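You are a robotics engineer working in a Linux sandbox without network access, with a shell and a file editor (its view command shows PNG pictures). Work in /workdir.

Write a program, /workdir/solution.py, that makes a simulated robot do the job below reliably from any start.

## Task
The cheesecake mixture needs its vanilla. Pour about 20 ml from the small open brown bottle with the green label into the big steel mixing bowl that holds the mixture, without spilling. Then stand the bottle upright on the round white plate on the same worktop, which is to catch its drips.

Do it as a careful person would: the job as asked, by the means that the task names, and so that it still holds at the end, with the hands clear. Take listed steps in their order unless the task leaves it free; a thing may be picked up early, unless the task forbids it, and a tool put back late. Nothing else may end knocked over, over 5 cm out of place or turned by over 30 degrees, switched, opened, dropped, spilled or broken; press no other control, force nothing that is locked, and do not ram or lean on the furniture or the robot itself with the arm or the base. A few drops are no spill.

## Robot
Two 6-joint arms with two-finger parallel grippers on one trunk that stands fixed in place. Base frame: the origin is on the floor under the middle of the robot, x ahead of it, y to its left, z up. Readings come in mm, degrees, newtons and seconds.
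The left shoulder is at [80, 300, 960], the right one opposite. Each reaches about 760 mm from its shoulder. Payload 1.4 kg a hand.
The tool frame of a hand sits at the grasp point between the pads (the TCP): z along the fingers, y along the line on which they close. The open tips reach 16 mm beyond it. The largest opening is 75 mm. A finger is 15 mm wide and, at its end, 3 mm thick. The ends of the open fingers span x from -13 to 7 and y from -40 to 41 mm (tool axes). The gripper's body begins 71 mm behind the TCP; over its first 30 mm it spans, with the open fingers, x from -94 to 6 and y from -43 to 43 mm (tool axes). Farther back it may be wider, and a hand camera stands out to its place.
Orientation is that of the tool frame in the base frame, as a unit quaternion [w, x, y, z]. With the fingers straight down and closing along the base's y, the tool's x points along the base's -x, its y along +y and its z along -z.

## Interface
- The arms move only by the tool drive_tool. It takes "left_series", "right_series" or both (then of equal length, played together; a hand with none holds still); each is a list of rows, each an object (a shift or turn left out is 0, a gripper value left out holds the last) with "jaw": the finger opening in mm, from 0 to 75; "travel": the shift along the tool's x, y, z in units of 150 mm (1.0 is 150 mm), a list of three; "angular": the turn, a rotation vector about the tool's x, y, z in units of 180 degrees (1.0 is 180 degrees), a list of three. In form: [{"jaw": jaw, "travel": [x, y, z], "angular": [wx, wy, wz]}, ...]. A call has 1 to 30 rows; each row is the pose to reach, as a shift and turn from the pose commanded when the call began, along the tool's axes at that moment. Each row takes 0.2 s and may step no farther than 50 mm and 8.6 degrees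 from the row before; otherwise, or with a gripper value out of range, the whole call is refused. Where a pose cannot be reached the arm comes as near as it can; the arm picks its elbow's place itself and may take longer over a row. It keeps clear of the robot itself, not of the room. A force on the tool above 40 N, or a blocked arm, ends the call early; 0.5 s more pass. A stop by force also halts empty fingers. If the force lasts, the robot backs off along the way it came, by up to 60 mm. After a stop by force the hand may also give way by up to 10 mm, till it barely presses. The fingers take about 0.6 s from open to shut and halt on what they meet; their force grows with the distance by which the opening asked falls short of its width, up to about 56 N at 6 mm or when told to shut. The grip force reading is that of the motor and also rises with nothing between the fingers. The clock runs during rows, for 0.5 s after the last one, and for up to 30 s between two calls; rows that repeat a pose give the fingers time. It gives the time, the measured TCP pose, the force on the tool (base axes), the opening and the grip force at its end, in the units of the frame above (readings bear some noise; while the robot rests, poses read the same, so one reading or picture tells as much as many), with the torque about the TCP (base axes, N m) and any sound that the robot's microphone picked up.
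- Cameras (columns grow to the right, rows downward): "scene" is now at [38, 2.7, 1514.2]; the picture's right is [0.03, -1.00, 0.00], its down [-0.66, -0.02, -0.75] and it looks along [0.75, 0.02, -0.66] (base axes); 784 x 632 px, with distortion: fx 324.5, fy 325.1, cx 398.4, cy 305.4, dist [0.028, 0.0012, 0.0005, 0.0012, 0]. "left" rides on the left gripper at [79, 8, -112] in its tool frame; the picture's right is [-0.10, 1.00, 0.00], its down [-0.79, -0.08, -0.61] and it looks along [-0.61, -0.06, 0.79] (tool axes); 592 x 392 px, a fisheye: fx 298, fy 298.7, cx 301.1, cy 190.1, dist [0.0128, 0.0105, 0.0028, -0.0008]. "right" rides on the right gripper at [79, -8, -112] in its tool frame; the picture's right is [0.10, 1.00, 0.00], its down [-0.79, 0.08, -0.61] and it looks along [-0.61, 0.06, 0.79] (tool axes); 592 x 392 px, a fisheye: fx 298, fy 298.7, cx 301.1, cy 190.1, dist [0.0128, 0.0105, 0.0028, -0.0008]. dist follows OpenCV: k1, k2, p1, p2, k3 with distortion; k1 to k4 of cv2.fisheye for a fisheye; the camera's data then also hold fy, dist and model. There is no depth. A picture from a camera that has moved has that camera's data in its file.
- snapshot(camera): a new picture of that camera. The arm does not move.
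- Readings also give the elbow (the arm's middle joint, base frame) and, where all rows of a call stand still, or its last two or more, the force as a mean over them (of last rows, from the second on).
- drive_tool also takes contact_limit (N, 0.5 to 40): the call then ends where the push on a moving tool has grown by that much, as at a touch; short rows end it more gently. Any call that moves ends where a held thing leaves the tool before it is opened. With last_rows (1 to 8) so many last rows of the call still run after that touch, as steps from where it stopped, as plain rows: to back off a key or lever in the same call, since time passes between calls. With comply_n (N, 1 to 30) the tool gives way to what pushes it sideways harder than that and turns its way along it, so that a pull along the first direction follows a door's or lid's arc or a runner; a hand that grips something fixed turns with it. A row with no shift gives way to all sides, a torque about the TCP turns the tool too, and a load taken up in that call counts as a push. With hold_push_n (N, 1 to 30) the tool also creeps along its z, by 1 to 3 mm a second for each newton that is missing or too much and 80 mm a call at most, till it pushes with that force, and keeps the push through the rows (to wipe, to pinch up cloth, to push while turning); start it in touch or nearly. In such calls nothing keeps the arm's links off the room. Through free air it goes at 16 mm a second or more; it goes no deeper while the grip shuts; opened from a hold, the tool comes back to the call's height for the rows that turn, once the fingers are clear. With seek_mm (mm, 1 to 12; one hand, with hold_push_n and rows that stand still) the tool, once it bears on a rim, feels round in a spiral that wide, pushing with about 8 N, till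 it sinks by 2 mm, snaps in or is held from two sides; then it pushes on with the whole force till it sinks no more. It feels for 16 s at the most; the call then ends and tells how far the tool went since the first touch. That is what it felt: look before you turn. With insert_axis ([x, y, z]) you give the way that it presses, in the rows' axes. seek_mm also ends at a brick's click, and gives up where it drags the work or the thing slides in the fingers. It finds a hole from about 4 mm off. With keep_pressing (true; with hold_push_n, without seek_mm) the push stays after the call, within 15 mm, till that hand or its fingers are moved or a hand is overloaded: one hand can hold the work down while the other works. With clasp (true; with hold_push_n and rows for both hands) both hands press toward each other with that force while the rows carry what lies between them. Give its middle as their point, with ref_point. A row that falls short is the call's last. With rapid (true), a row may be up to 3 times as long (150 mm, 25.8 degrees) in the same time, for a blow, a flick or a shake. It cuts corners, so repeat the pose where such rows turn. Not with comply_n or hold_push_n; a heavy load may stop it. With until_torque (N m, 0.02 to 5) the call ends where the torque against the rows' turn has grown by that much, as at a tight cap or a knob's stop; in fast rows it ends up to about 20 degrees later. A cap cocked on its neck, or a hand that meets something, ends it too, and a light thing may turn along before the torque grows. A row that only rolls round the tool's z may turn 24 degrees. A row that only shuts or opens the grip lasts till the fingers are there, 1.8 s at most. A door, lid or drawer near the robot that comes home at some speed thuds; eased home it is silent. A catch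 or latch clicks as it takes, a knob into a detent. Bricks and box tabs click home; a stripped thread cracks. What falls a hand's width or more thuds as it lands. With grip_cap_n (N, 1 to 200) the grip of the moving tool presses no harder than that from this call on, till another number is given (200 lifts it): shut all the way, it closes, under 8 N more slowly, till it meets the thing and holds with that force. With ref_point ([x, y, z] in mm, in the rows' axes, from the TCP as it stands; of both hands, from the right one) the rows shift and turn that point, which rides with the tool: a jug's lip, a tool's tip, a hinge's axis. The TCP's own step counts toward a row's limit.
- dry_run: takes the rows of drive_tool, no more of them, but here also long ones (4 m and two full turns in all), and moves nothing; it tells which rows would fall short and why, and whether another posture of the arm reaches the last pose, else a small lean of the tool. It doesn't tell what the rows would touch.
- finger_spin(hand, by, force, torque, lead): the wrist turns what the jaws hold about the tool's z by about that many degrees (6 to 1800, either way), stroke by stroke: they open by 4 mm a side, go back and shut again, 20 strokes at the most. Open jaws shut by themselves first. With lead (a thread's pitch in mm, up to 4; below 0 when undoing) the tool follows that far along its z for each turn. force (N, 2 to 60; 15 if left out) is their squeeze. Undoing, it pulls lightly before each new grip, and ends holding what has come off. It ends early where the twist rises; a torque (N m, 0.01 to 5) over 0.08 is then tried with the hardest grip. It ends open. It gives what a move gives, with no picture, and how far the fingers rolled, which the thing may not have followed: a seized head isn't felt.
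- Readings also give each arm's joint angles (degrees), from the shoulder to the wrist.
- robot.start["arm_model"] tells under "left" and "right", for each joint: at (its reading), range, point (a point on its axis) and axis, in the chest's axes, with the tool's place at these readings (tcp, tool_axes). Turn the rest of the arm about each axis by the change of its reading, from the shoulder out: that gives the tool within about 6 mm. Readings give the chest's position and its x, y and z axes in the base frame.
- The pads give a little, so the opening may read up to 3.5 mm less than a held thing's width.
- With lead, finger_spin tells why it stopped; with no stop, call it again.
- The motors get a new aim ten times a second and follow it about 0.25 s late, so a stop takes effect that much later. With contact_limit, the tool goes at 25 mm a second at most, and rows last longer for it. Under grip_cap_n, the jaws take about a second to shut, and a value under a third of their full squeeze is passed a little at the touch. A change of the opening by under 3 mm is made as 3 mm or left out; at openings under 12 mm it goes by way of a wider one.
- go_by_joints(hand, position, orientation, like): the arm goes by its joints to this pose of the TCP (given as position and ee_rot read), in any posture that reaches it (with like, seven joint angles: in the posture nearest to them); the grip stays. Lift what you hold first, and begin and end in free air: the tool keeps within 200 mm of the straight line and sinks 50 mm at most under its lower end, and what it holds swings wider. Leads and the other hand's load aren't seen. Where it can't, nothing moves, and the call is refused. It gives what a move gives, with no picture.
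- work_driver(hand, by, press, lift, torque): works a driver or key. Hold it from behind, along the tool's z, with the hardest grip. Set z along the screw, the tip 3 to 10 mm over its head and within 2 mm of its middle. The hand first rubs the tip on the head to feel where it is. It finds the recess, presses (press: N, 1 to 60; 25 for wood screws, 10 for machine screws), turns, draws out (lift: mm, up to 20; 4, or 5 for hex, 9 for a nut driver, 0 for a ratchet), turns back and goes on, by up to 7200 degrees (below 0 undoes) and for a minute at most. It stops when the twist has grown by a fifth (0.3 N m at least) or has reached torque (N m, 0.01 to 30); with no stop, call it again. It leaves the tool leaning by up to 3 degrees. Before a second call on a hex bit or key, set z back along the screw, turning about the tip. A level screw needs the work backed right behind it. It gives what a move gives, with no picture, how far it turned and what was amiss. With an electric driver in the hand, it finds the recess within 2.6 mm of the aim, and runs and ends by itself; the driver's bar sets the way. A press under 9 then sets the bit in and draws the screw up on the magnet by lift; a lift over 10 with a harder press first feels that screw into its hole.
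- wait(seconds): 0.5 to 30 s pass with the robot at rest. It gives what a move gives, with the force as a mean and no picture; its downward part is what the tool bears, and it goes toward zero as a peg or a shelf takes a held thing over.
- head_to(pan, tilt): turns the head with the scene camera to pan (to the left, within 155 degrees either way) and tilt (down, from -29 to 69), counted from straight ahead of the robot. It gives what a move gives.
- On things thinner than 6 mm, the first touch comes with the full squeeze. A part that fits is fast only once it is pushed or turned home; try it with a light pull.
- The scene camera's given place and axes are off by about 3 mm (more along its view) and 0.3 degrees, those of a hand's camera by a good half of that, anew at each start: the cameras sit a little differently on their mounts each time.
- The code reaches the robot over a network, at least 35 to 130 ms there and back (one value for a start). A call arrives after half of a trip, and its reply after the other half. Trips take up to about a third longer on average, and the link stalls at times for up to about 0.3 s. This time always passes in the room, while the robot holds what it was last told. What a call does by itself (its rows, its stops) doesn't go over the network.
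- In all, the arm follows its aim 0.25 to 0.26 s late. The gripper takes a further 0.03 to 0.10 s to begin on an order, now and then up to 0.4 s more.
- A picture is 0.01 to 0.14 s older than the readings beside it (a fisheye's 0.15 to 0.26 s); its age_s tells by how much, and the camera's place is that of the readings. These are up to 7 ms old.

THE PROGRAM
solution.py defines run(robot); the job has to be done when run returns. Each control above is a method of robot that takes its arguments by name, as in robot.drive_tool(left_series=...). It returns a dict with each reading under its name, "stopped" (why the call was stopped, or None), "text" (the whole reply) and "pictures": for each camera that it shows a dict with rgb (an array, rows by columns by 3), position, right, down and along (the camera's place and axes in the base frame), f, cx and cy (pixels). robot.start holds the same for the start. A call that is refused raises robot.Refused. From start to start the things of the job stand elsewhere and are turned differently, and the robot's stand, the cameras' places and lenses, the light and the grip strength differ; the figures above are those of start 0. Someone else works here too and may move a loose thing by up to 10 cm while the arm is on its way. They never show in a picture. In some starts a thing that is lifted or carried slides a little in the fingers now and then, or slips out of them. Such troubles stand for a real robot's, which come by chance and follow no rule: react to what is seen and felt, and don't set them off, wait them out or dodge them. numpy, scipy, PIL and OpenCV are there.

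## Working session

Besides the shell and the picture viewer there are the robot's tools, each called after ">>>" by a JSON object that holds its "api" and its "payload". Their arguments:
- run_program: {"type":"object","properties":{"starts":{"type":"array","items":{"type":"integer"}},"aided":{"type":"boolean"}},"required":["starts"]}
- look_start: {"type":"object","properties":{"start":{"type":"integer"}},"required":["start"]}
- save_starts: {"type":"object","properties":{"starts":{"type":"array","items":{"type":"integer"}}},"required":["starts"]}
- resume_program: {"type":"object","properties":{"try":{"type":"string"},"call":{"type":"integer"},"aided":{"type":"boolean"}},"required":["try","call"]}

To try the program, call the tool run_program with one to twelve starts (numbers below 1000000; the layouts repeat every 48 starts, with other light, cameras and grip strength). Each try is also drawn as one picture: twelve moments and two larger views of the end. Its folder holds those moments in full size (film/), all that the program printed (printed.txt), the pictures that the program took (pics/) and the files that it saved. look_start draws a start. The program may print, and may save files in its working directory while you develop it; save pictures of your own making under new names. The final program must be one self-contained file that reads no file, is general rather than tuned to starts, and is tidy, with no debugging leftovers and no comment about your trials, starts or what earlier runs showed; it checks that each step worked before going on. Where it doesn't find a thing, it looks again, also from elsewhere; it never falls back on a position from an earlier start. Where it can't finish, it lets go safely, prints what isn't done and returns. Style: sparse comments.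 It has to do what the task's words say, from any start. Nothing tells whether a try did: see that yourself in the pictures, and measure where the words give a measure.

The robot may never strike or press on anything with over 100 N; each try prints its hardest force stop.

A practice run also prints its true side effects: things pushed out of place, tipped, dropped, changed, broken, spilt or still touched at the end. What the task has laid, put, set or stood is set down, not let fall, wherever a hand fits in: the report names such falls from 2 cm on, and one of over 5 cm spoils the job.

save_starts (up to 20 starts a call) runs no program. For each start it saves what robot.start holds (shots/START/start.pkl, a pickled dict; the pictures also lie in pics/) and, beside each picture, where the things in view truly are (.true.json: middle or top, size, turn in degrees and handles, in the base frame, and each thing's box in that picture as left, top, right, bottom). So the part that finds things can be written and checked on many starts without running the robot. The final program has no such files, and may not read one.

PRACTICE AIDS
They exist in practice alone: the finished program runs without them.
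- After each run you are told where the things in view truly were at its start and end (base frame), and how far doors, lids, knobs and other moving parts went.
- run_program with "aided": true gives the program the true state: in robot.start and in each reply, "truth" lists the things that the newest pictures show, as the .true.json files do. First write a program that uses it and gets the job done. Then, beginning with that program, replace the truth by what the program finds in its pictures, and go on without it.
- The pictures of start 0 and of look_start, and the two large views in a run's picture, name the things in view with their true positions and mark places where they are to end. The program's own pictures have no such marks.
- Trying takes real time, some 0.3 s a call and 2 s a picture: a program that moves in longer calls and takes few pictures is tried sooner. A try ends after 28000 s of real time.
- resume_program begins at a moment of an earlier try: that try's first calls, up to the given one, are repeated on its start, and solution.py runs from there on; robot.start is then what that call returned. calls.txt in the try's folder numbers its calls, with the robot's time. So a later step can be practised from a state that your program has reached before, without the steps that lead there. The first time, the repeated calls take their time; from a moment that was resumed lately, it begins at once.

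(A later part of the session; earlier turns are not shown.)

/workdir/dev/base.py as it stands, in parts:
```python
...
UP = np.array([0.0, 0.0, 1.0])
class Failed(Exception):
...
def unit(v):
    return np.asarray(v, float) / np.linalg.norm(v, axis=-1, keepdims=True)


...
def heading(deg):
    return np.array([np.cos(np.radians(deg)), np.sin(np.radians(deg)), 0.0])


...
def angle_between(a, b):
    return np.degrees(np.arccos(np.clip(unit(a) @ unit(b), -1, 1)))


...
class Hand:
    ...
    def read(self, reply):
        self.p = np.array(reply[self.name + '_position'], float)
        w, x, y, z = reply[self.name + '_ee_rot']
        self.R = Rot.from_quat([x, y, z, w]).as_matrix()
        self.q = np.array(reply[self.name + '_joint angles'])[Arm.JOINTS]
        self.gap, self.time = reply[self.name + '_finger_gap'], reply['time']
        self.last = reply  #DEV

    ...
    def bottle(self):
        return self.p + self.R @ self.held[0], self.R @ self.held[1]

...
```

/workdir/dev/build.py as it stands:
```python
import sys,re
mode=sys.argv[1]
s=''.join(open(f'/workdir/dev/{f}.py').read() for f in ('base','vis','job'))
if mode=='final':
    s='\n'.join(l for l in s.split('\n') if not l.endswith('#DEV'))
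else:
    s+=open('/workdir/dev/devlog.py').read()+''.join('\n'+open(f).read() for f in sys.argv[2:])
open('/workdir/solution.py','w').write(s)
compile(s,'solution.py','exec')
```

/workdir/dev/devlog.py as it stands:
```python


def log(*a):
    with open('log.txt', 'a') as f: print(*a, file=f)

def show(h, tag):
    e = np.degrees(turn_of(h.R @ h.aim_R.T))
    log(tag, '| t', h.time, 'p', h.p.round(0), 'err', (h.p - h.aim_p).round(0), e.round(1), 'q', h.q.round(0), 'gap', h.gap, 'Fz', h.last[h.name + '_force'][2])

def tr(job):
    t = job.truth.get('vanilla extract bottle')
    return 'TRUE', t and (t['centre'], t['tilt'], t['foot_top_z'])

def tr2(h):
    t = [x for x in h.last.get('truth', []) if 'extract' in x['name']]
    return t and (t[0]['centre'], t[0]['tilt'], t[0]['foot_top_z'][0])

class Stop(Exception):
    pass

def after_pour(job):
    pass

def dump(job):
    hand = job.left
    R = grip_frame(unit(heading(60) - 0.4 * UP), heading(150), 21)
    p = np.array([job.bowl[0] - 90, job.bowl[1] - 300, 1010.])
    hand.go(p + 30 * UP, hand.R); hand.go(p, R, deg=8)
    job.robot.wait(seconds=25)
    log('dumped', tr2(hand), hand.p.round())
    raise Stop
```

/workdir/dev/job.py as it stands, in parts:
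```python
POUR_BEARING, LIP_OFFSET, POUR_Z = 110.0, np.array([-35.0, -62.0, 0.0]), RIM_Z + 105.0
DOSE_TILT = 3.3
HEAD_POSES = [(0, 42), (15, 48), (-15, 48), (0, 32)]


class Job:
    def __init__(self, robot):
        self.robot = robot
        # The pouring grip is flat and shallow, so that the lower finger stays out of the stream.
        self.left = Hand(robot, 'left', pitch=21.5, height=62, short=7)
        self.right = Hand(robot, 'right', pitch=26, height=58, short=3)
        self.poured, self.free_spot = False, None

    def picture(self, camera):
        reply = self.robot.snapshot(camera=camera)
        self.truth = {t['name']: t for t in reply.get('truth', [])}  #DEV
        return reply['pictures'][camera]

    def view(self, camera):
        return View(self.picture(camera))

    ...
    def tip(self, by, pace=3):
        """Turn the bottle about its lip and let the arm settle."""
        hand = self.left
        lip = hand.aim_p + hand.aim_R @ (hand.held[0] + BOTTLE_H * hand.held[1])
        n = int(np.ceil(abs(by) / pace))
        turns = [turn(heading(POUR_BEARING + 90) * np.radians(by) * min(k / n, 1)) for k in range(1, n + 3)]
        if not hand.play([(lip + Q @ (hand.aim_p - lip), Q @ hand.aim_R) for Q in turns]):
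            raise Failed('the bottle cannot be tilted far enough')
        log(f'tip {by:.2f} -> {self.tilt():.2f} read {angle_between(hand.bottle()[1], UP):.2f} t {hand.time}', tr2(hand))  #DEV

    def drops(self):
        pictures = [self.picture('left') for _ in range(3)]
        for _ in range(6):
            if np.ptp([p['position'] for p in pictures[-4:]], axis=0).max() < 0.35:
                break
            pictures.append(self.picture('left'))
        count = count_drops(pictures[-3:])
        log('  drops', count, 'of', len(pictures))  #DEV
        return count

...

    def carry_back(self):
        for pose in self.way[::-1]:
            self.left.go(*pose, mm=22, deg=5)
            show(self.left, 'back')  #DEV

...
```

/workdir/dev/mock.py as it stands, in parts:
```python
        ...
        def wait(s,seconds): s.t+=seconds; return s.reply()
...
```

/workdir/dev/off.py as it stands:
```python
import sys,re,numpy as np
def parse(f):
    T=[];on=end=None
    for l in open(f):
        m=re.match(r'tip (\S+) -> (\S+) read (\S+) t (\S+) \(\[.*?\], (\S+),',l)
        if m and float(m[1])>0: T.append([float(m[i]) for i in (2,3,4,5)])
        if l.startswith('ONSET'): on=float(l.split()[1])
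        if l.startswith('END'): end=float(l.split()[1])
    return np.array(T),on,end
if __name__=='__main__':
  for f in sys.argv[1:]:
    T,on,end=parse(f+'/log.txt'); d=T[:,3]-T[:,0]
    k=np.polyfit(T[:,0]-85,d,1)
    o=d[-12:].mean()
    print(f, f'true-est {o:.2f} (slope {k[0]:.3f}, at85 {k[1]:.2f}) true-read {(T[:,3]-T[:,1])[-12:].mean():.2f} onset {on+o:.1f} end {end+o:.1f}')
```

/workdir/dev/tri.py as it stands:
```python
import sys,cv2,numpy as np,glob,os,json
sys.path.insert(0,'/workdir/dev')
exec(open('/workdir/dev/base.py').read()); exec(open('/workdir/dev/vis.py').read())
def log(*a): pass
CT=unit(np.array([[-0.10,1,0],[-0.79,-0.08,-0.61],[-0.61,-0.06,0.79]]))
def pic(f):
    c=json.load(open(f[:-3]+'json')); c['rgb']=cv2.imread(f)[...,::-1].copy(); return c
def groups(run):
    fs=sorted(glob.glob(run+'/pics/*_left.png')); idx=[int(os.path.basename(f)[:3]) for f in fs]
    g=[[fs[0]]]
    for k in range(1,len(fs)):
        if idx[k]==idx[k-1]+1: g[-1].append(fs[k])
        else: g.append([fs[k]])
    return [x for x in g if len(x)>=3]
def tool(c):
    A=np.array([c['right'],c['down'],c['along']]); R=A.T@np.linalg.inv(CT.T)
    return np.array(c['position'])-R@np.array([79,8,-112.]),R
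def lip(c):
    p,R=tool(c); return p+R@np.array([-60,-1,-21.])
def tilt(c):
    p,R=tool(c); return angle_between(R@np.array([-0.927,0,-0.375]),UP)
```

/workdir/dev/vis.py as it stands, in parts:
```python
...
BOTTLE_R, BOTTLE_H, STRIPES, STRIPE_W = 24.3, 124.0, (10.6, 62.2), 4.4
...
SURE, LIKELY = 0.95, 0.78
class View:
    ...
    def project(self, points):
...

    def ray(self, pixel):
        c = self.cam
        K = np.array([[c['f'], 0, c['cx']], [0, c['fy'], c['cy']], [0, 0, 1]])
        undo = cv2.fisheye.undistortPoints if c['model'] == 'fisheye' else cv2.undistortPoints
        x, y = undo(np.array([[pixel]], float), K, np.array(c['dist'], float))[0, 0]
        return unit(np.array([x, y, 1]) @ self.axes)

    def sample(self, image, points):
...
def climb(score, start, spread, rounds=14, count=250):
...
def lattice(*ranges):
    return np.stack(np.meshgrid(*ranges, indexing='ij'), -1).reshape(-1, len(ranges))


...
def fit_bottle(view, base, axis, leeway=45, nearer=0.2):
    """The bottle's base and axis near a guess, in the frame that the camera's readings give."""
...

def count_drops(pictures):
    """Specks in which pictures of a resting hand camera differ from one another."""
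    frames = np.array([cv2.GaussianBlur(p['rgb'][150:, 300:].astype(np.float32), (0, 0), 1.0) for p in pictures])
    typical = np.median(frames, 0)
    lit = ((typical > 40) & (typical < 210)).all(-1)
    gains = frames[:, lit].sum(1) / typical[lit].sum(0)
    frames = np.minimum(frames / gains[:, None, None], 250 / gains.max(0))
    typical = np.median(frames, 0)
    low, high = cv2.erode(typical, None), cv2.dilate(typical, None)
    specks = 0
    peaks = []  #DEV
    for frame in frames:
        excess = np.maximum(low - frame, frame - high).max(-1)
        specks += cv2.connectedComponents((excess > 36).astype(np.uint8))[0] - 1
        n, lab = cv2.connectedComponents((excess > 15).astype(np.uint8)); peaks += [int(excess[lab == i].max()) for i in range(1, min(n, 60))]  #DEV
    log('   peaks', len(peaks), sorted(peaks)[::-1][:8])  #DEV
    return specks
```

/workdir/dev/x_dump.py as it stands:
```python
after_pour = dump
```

```bash
cd /workdir && python3 -c "import cv2; print(cv2.__version__, hasattr(cv2,'createLineSegmentDetector'))"; cat > dev/vert.py <<'E'
from tri import *
from off import parse
import time
def rays(view,pixels):
    c=view.cam
    K=np.array([[c['f'],0,c['cx']],[0,c['fy'],c['cy']],[0,0,1]])
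    xy=cv2.fisheye.undistortPoints(np.array(pixels,float).reshape(-1,1,2),K,np.array(c['dist'],float))[:,0]
    return unit(np.c_[xy,np.ones(len(xy))]@view.axes)
def find_vertical(view,dbg=None):
    grey=cv2.createCLAHE(3.0,(4,4)).apply(view.cam['rgb'][...,2].copy())
    ends=cv2.createLineSegmentDetector().detect(grey)[0].reshape(-1,2,2)
    a,b=rays(view,ends[:,0]),rays(view,ends[:,1])
    normals=np.cross(a,b); length=np.linalg.norm(normals,axis=1)*view.cam['f']
    keep=(length>18)&(np.abs(unit(normals)@UP)<0.17)
    normals,length=unit(normals[keep]),length[keep]
    def score(x):
        up=unit(np.c_[np.radians(x),np.ones(len(x))])
        off=np.degrees(up@normals.T)
        return (length*np.exp(-0.5*(off/0.7)**2)).sum(1)
    grid=lattice(*[np.arange(-9,9.1,0.5)]*2)
    x,v=climb(score,grid[np.argmax(score(grid))],[0.4,0.4],5,100)
    up=unit(np.r_[np.radians(x),1])
    if dbg is not None:
        for e,n in zip(ends[keep],normals): cv2.line(dbg,*[tuple(q) for q in e.round().astype(int)],(0,0,255) if abs(np.degrees(n@up))<1 else (255,0,0),1)
    return up,v
if __name__=='__main__':
  ims=[]
  for run in sys.argv[1:]:
    G=groups(run); T,on,end=parse(run+'/log.txt'); o=(T[:,3]-T[:,0])[-12:].mean()
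    cams=[pic(g[-1]) for g in G]
    tl=np.array([tilt(c) for c in cams]); k=(T[-1,0]+o)-tl[-1]
    line=''
    for c,t in list(zip(cams,tl))[::4]:
        v=View(c); p,R=tool(c); ax=R@np.array([-0.927,0,-0.375])
        b,a,s=fit_bottle(v,p+R@np.array([57,0,28.]),ax,12,0.08)
        dbg=c['rgb'][...,::-1].copy()
        up,sc=find_vertical(v,dbg)
        line+=f'{angle_between(a,up)-(t+k):.1f}(b{angle_between(a,UP)-t:.1f} v{sc:.0f}) '
    ims.append(dbg); print(run,line)
  ims=ims[-6:]
  cv2.imwrite('/tmp/g.png',cv2.resize(np.vstack([np.hstack(ims[:3]),np.hstack(ims[3:6])]),None,fx=0.8,fy=0.8,interpolation=cv2.INTER_AREA))
E
python3 dev/vert.py runs/010_start2 runs/011_start{2,3,9,12,20,43}
```

```text
4.12.0 True
runs/010_start2 -0.8(b-2.2 v1650) -0.5(b-1.9 v1546) 0.3(b-1.0 v1582) 0.1(b-1.3 v1572) 0.1(b-1.2 v1482) 0.4(b-1.1 v1566) 
runs/011_start2 -0.2(b-2.1 v1693) 0.9(b-1.0 v1592) 0.5(b-1.4 v1544) 1.0(b-0.9 v1579) 0.2(b-1.9 v1642) 0.5(b-1.5 v1514) 0.5(b-1.4 v1449) 
runs/011_start3 -0.1(b-0.4 v1170) -0.7(b-1.0 v1331) -0.8(b-1.2 v1213) -0.5(b-1.0 v1080) -0.9(b-1.4 v1116) -0.1(b-0.5 v1225) -0.6(b-1.2 v1293) 
runs/011_start9 -0.1(b-1.1 v1335) -0.2(b-1.2 v1349) -0.2(b-1.2 v1225) -0.1(b-1.2 v1215) -0.2(b-1.2 v1333) 
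runs/011_start12 0.3(b-0.2 v1294) 0.2(b-0.3 v1291) 0.1(b-0.3 v1265) 0.1(b-0.5 v1130) 0.3(b-0.1 v1056) 0.1(b-0.4 v1072) 2.3(b-0.3 v1565) 1.9(b-0.2 v1626) 
runs/011_start20 -0.2(b-0.2 v1569) -0.4(b-0.2 v1592) -0.3(b-0.2 v1476) -0.2(b-0.1 v1418) -0.8(b-0.8 v1372) -0.3(b-0.3 v1408) -0.4(b-0.3 v1419) 
runs/011_start43 -0.3(b-0.3 v1299) 0.4(b0.4 v1194) 0.5(b0.5 v1140) 0.5(b0.4 v1116) 0.8(b0.8 v1159) -0.1(b-0.1 v1156) 
```

View /tmp/g.png

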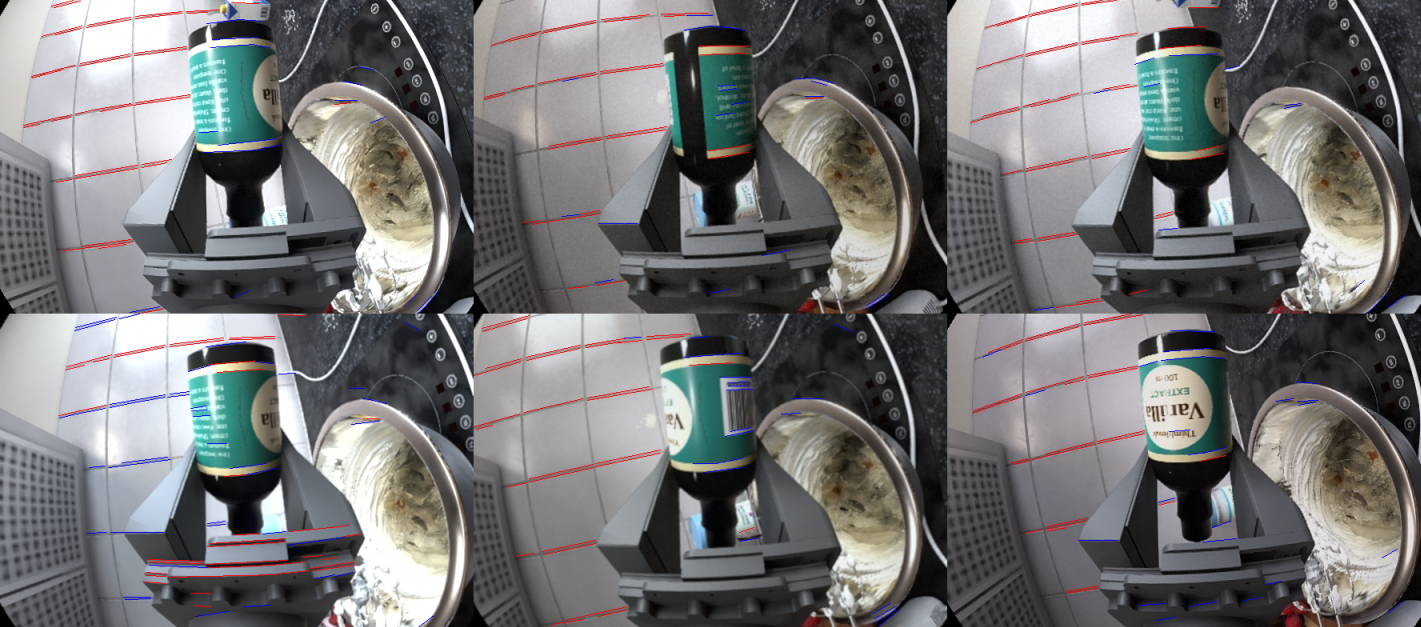

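```bash
cd /workdir
python3 - <<'E'
s=open('dev/vis.py').read()
i=s.index('\n\n\ndef count_drops')
s=s[:i].rstrip('\n')+'''


def find_vertical(view):
    """The direction that the room's upright edges share, in the frame that the camera's readings give."""
    grey = cv2.createCLAHE(3.0, (4, 4)).apply(view.rgb[..., 2].astype(np.uint8))
    ends = view.ray(cv2.createLineSegmentDetector().detect(grey)[0].reshape(-1, 2, 2))
    normals = np.cross(ends[:, 0], ends[:, 1])
    pixels = np.linalg.norm(normals, axis=1) * view.cam['f']
    normals, pixels = unit(normals[pixels > 18]), pixels[pixels > 18]

    def score(leans):
        off = np.degrees(unit(np.c_[np.radians(leans), np.ones(len(leans))]) @ normals.T)
        return np.exp(-np.square(off)) @ pixels

    grid = lattice(np.arange(-9, 9.1, 0.5), np.arange(-9, 9.1, 0.5))
    lean, support = climb(score, grid[np.argmax(score(grid))], [0.4, 0.4], 5, 100)
    return unit(np.r_[np.radians(lean), 1]), support


def flow_strength(pictures, lip, toward):
    """How far the flicker under the lip stands out in pictures from a resting camera; above 1 means drops."""
    frames = np.array([p['rgb'] for p in pictures], np.float32)
    typical = np.median(frames, 0)
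    lit = ((typical > 40) & (typical < 210)).all(-1)
    gains = frames[:, lit].sum(1) / typical[lit].sum(0)
    frames = np.minimum(frames / gains[:, None, None], 250 / gains.max(0)).mean(-1)
    frames = np.array([cv2.GaussianBlur(frame, (0, 0), 0.9) for frame in frames])
    typical = np.median(frames, 0)
    texture = cv2.dilate(typical, None) - cv2.erode(typical, None)

    corners = lip + np.array([[-50, -18], [-200, -28], [-200, 45], [-50, 30]]) @ [UP, toward]
    band = cv2.fillConvexPoly(np.zeros(typical.shape, np.uint8), View(pictures[0]).project(corners).astype(np.int32), 1)
    around = cv2.dilate(band, np.ones((181, 121), np.uint8)) > cv2.dilate(band, np.ones((41, 41), np.uint8))
    inside, outside = [], []
    for change in frames - typical:
        excess = np.abs(change - cv2.GaussianBlur(change, (0, 0), 5)) - 0.15 * texture
        peaks = excess == cv2.dilate(excess, np.ones((5, 5), np.uint8))
        inside.extend(excess[peaks & (band > 0)])
        outside.extend(excess[peaks & around])
    inside, outside, n = np.sort(inside)[::-1], np.sort(outside)[::-1], len(pictures)
    log('   peaks', inside[[0, n, 2 * n, 3 * n]].round(), outside[[0, n, 2 * n]].round())  #DEV
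    return inside[n:3 * n].mean() / (7 + outside[n:3 * n].mean())
'''
s=s.replace('''    def ray(self, pixel):
        c = self.cam
''','''    def ray(self, pixels):
        c = self.cam
''').replace('''        x, y = undo(np.array([[pixel]], float), K, np.array(c['dist'], float))[0, 0]
        return unit(np.array([x, y, 1]) @ self.axes)
''','''        xy = undo(np.reshape(pixels, (-1, 1, 2)).astype(float), K, np.array(c['dist'], float))
        return unit(xy.reshape(np.shape(pixels)) @ self.axes[:2] + self.axes[2])
''')
open('dev/vis.py','w').write(s)

s=open('dev/job.py').read()
s=s.replace("DOSE_TILT = 3.3\n","DOSE = 20.0\n")
s=s.replace('''

class Job:''','''

def capacity(tilt):
    """The millilitres that stay in the bottle at a tilt."""
    return 65.5 * np.exp((84 - tilt) / 11.6)


def tilt_for(volume):
    return 84 - 11.6 * np.log(max(volume, 12) / 65.5)


class Job:''',1)
a=s.index('    def drops(self):'); b=s.index('    def carry_back')
s=s[:a]+'''    def flow(self):
        pictures = []
        for _ in range(12):
            pictures.append(self.picture('left'))
            if len(pictures) >= 5 and np.ptp([p['position'] for p in pictures[-6:]], axis=0).max() < 0.35:
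                break
        base, axis = self.left.bottle()
        strength = flow_strength(pictures[-5:], base + BOTTLE_H * axis, heading(POUR_BEARING))
        log('  flow', round(strength, 2), 'of', len(pictures))  #DEV
        return strength

    def tilt_error(self):
        """How much more the bottle is tilted against the room's upright edges than the readings say."""
        view = self.view('left')
        _, axis, score = fit_bottle(view, *self.left.bottle(), 12, 0.08)
        up, support = find_vertical(view)
        log('  tilt error', round(angle_between(axis, up) - self.tilt(), 2), round(score, 2), round(support), np.degrees(up[:2]).round(1))  #DEV
        return np.clip(angle_between(axis, up) - self.tilt(), -5, 5) if score > LIKELY and support > 400 else 0.0

    def pour(self):
        errors = []
        for tilt in (72, 73, 74, 75, 76):
            self.tip(tilt - self.tilt() - np.median(errors or [0]))
            errors.append(self.tilt_error())
        error = np.median(errors)
        evidence, dry, wet = 0.0, self.tilt(), None
        while evidence < 1:
            if self.tilt() > 100:
                raise Failed('nothing was seen to run from the bottle')
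            self.tip(1.0 if self.tilt() + error < 79 else 0.55)
            evidence = max(0.0, evidence + self.flow() - 0.9)
            dry, wet = (dry, wet or self.tilt()) if evidence else (self.tilt(), None)
        self.poured = True
        onset = (dry + wet) / 2 + error
        goal = tilt_for(capacity(onset) - DOSE - 1) - error
        log('ONSET', round(onset - error, 2), 'error', round(error, 2), 'fill', round(capacity(onset), 1))  #DEV
        for _ in range(9):
            if goal - self.tilt() < 0.15:
                break
            self.tip(min(1.2, goal - self.tilt()))
        self.left.read(self.robot.wait(seconds=6))
        self.flow()  #DEV
        log('END', round(self.tilt(), 2), 'goal', round(goal, 2), 'left', round(capacity(self.tilt() + error), 1), self.left.time)  #DEV
        self.tip(66 - self.tilt(), 5)
        self.robot.wait(seconds=2)

'''+s[b:]
s=s.replace("for k in range(1, n + 3)]","for k in range(1, n + 5)]")
open('dev/job.py','w').write(s)
E
cat > dev/pl.sh <<'E'
#!/bin/bash
# pour steps: tilt est:flow
for f in "$@"; do echo -n "$f: "; /workdir/dev/lg.sh $f/log.txt | awk '/^tip/{t=$4} /tilt error/{printf "e%s ", $3} /flow/{printf "%.1f:%.1f%s ", t, $2, ($4>5?"*":"")} /ONSET|END|LOST|FAILED/{sub(/\|.*/,""); printf "\n   %s ", $0}' | sed 's/, /,/g; s/  */ /g' ; echo; done
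E
python3 dev/build.py dev dev/x_dump.py; cd dev; python3 - <<'E'
from tri import *
for run in ['../runs/011_start3','../runs/011_start12','../runs/010_start2']:
    print([round(float(flow_strength([pic(f) for f in g[-3:]],lip(pic(g[0])),heading(110))),1) for g in groups(run)])
print(find_vertical(View(pic(groups(run)[0][0]))))
E
```

```text
[0.3, 0.3, 0.3, 0.4, 0.3, 0.3, 0.4, 0.3, 0.3, 0.3, 0.4, 0.3, 0.3, 0.3, 0.3, 0.3, 0.4, 1.0, 1.2, 1.5, 0.8, 0.8, 1.4, 0.8, 0.7, 0.3]
[0.3, 0.1, 0.6, 0.2, 0.3, 0.1, 0.2, 0.2, 0.2, 0.2, 0.2, 0.2, 0.2, 0.2, 0.2, 0.3, 0.2, 0.2, 0.3, 0.2, 0.2, 0.3, 1.3, 1.9, 3.1, 1.6, 1.8, 2.0, 0.2]
[0.5, 0.3, 0.2, 0.4, 0.4, 0.3, 0.4, 0.6, 0.3, 0.3, 0.3, 0.4, 0.3, 0.4, 0.5, 0.3, 0.3, 0.7, 1.3, 2.0, 1.1, 1.4, 0.5]
(array([0.06472501, 0.01013889, 0.99785163]), np.float64(1719.4788128650114))
```

```bash
cd /workdir && sed -i 's/while evidence < 1:/while evidence < 0.6:/; s/self.flow() - 0.9)/self.flow() - 0.62)/' dev/job.py && sed -i 's/; above 1 means drops\./\./' dev/vis.py && python3 dev/build.py dev dev/x_dump.py
```

```text
(no output)
```

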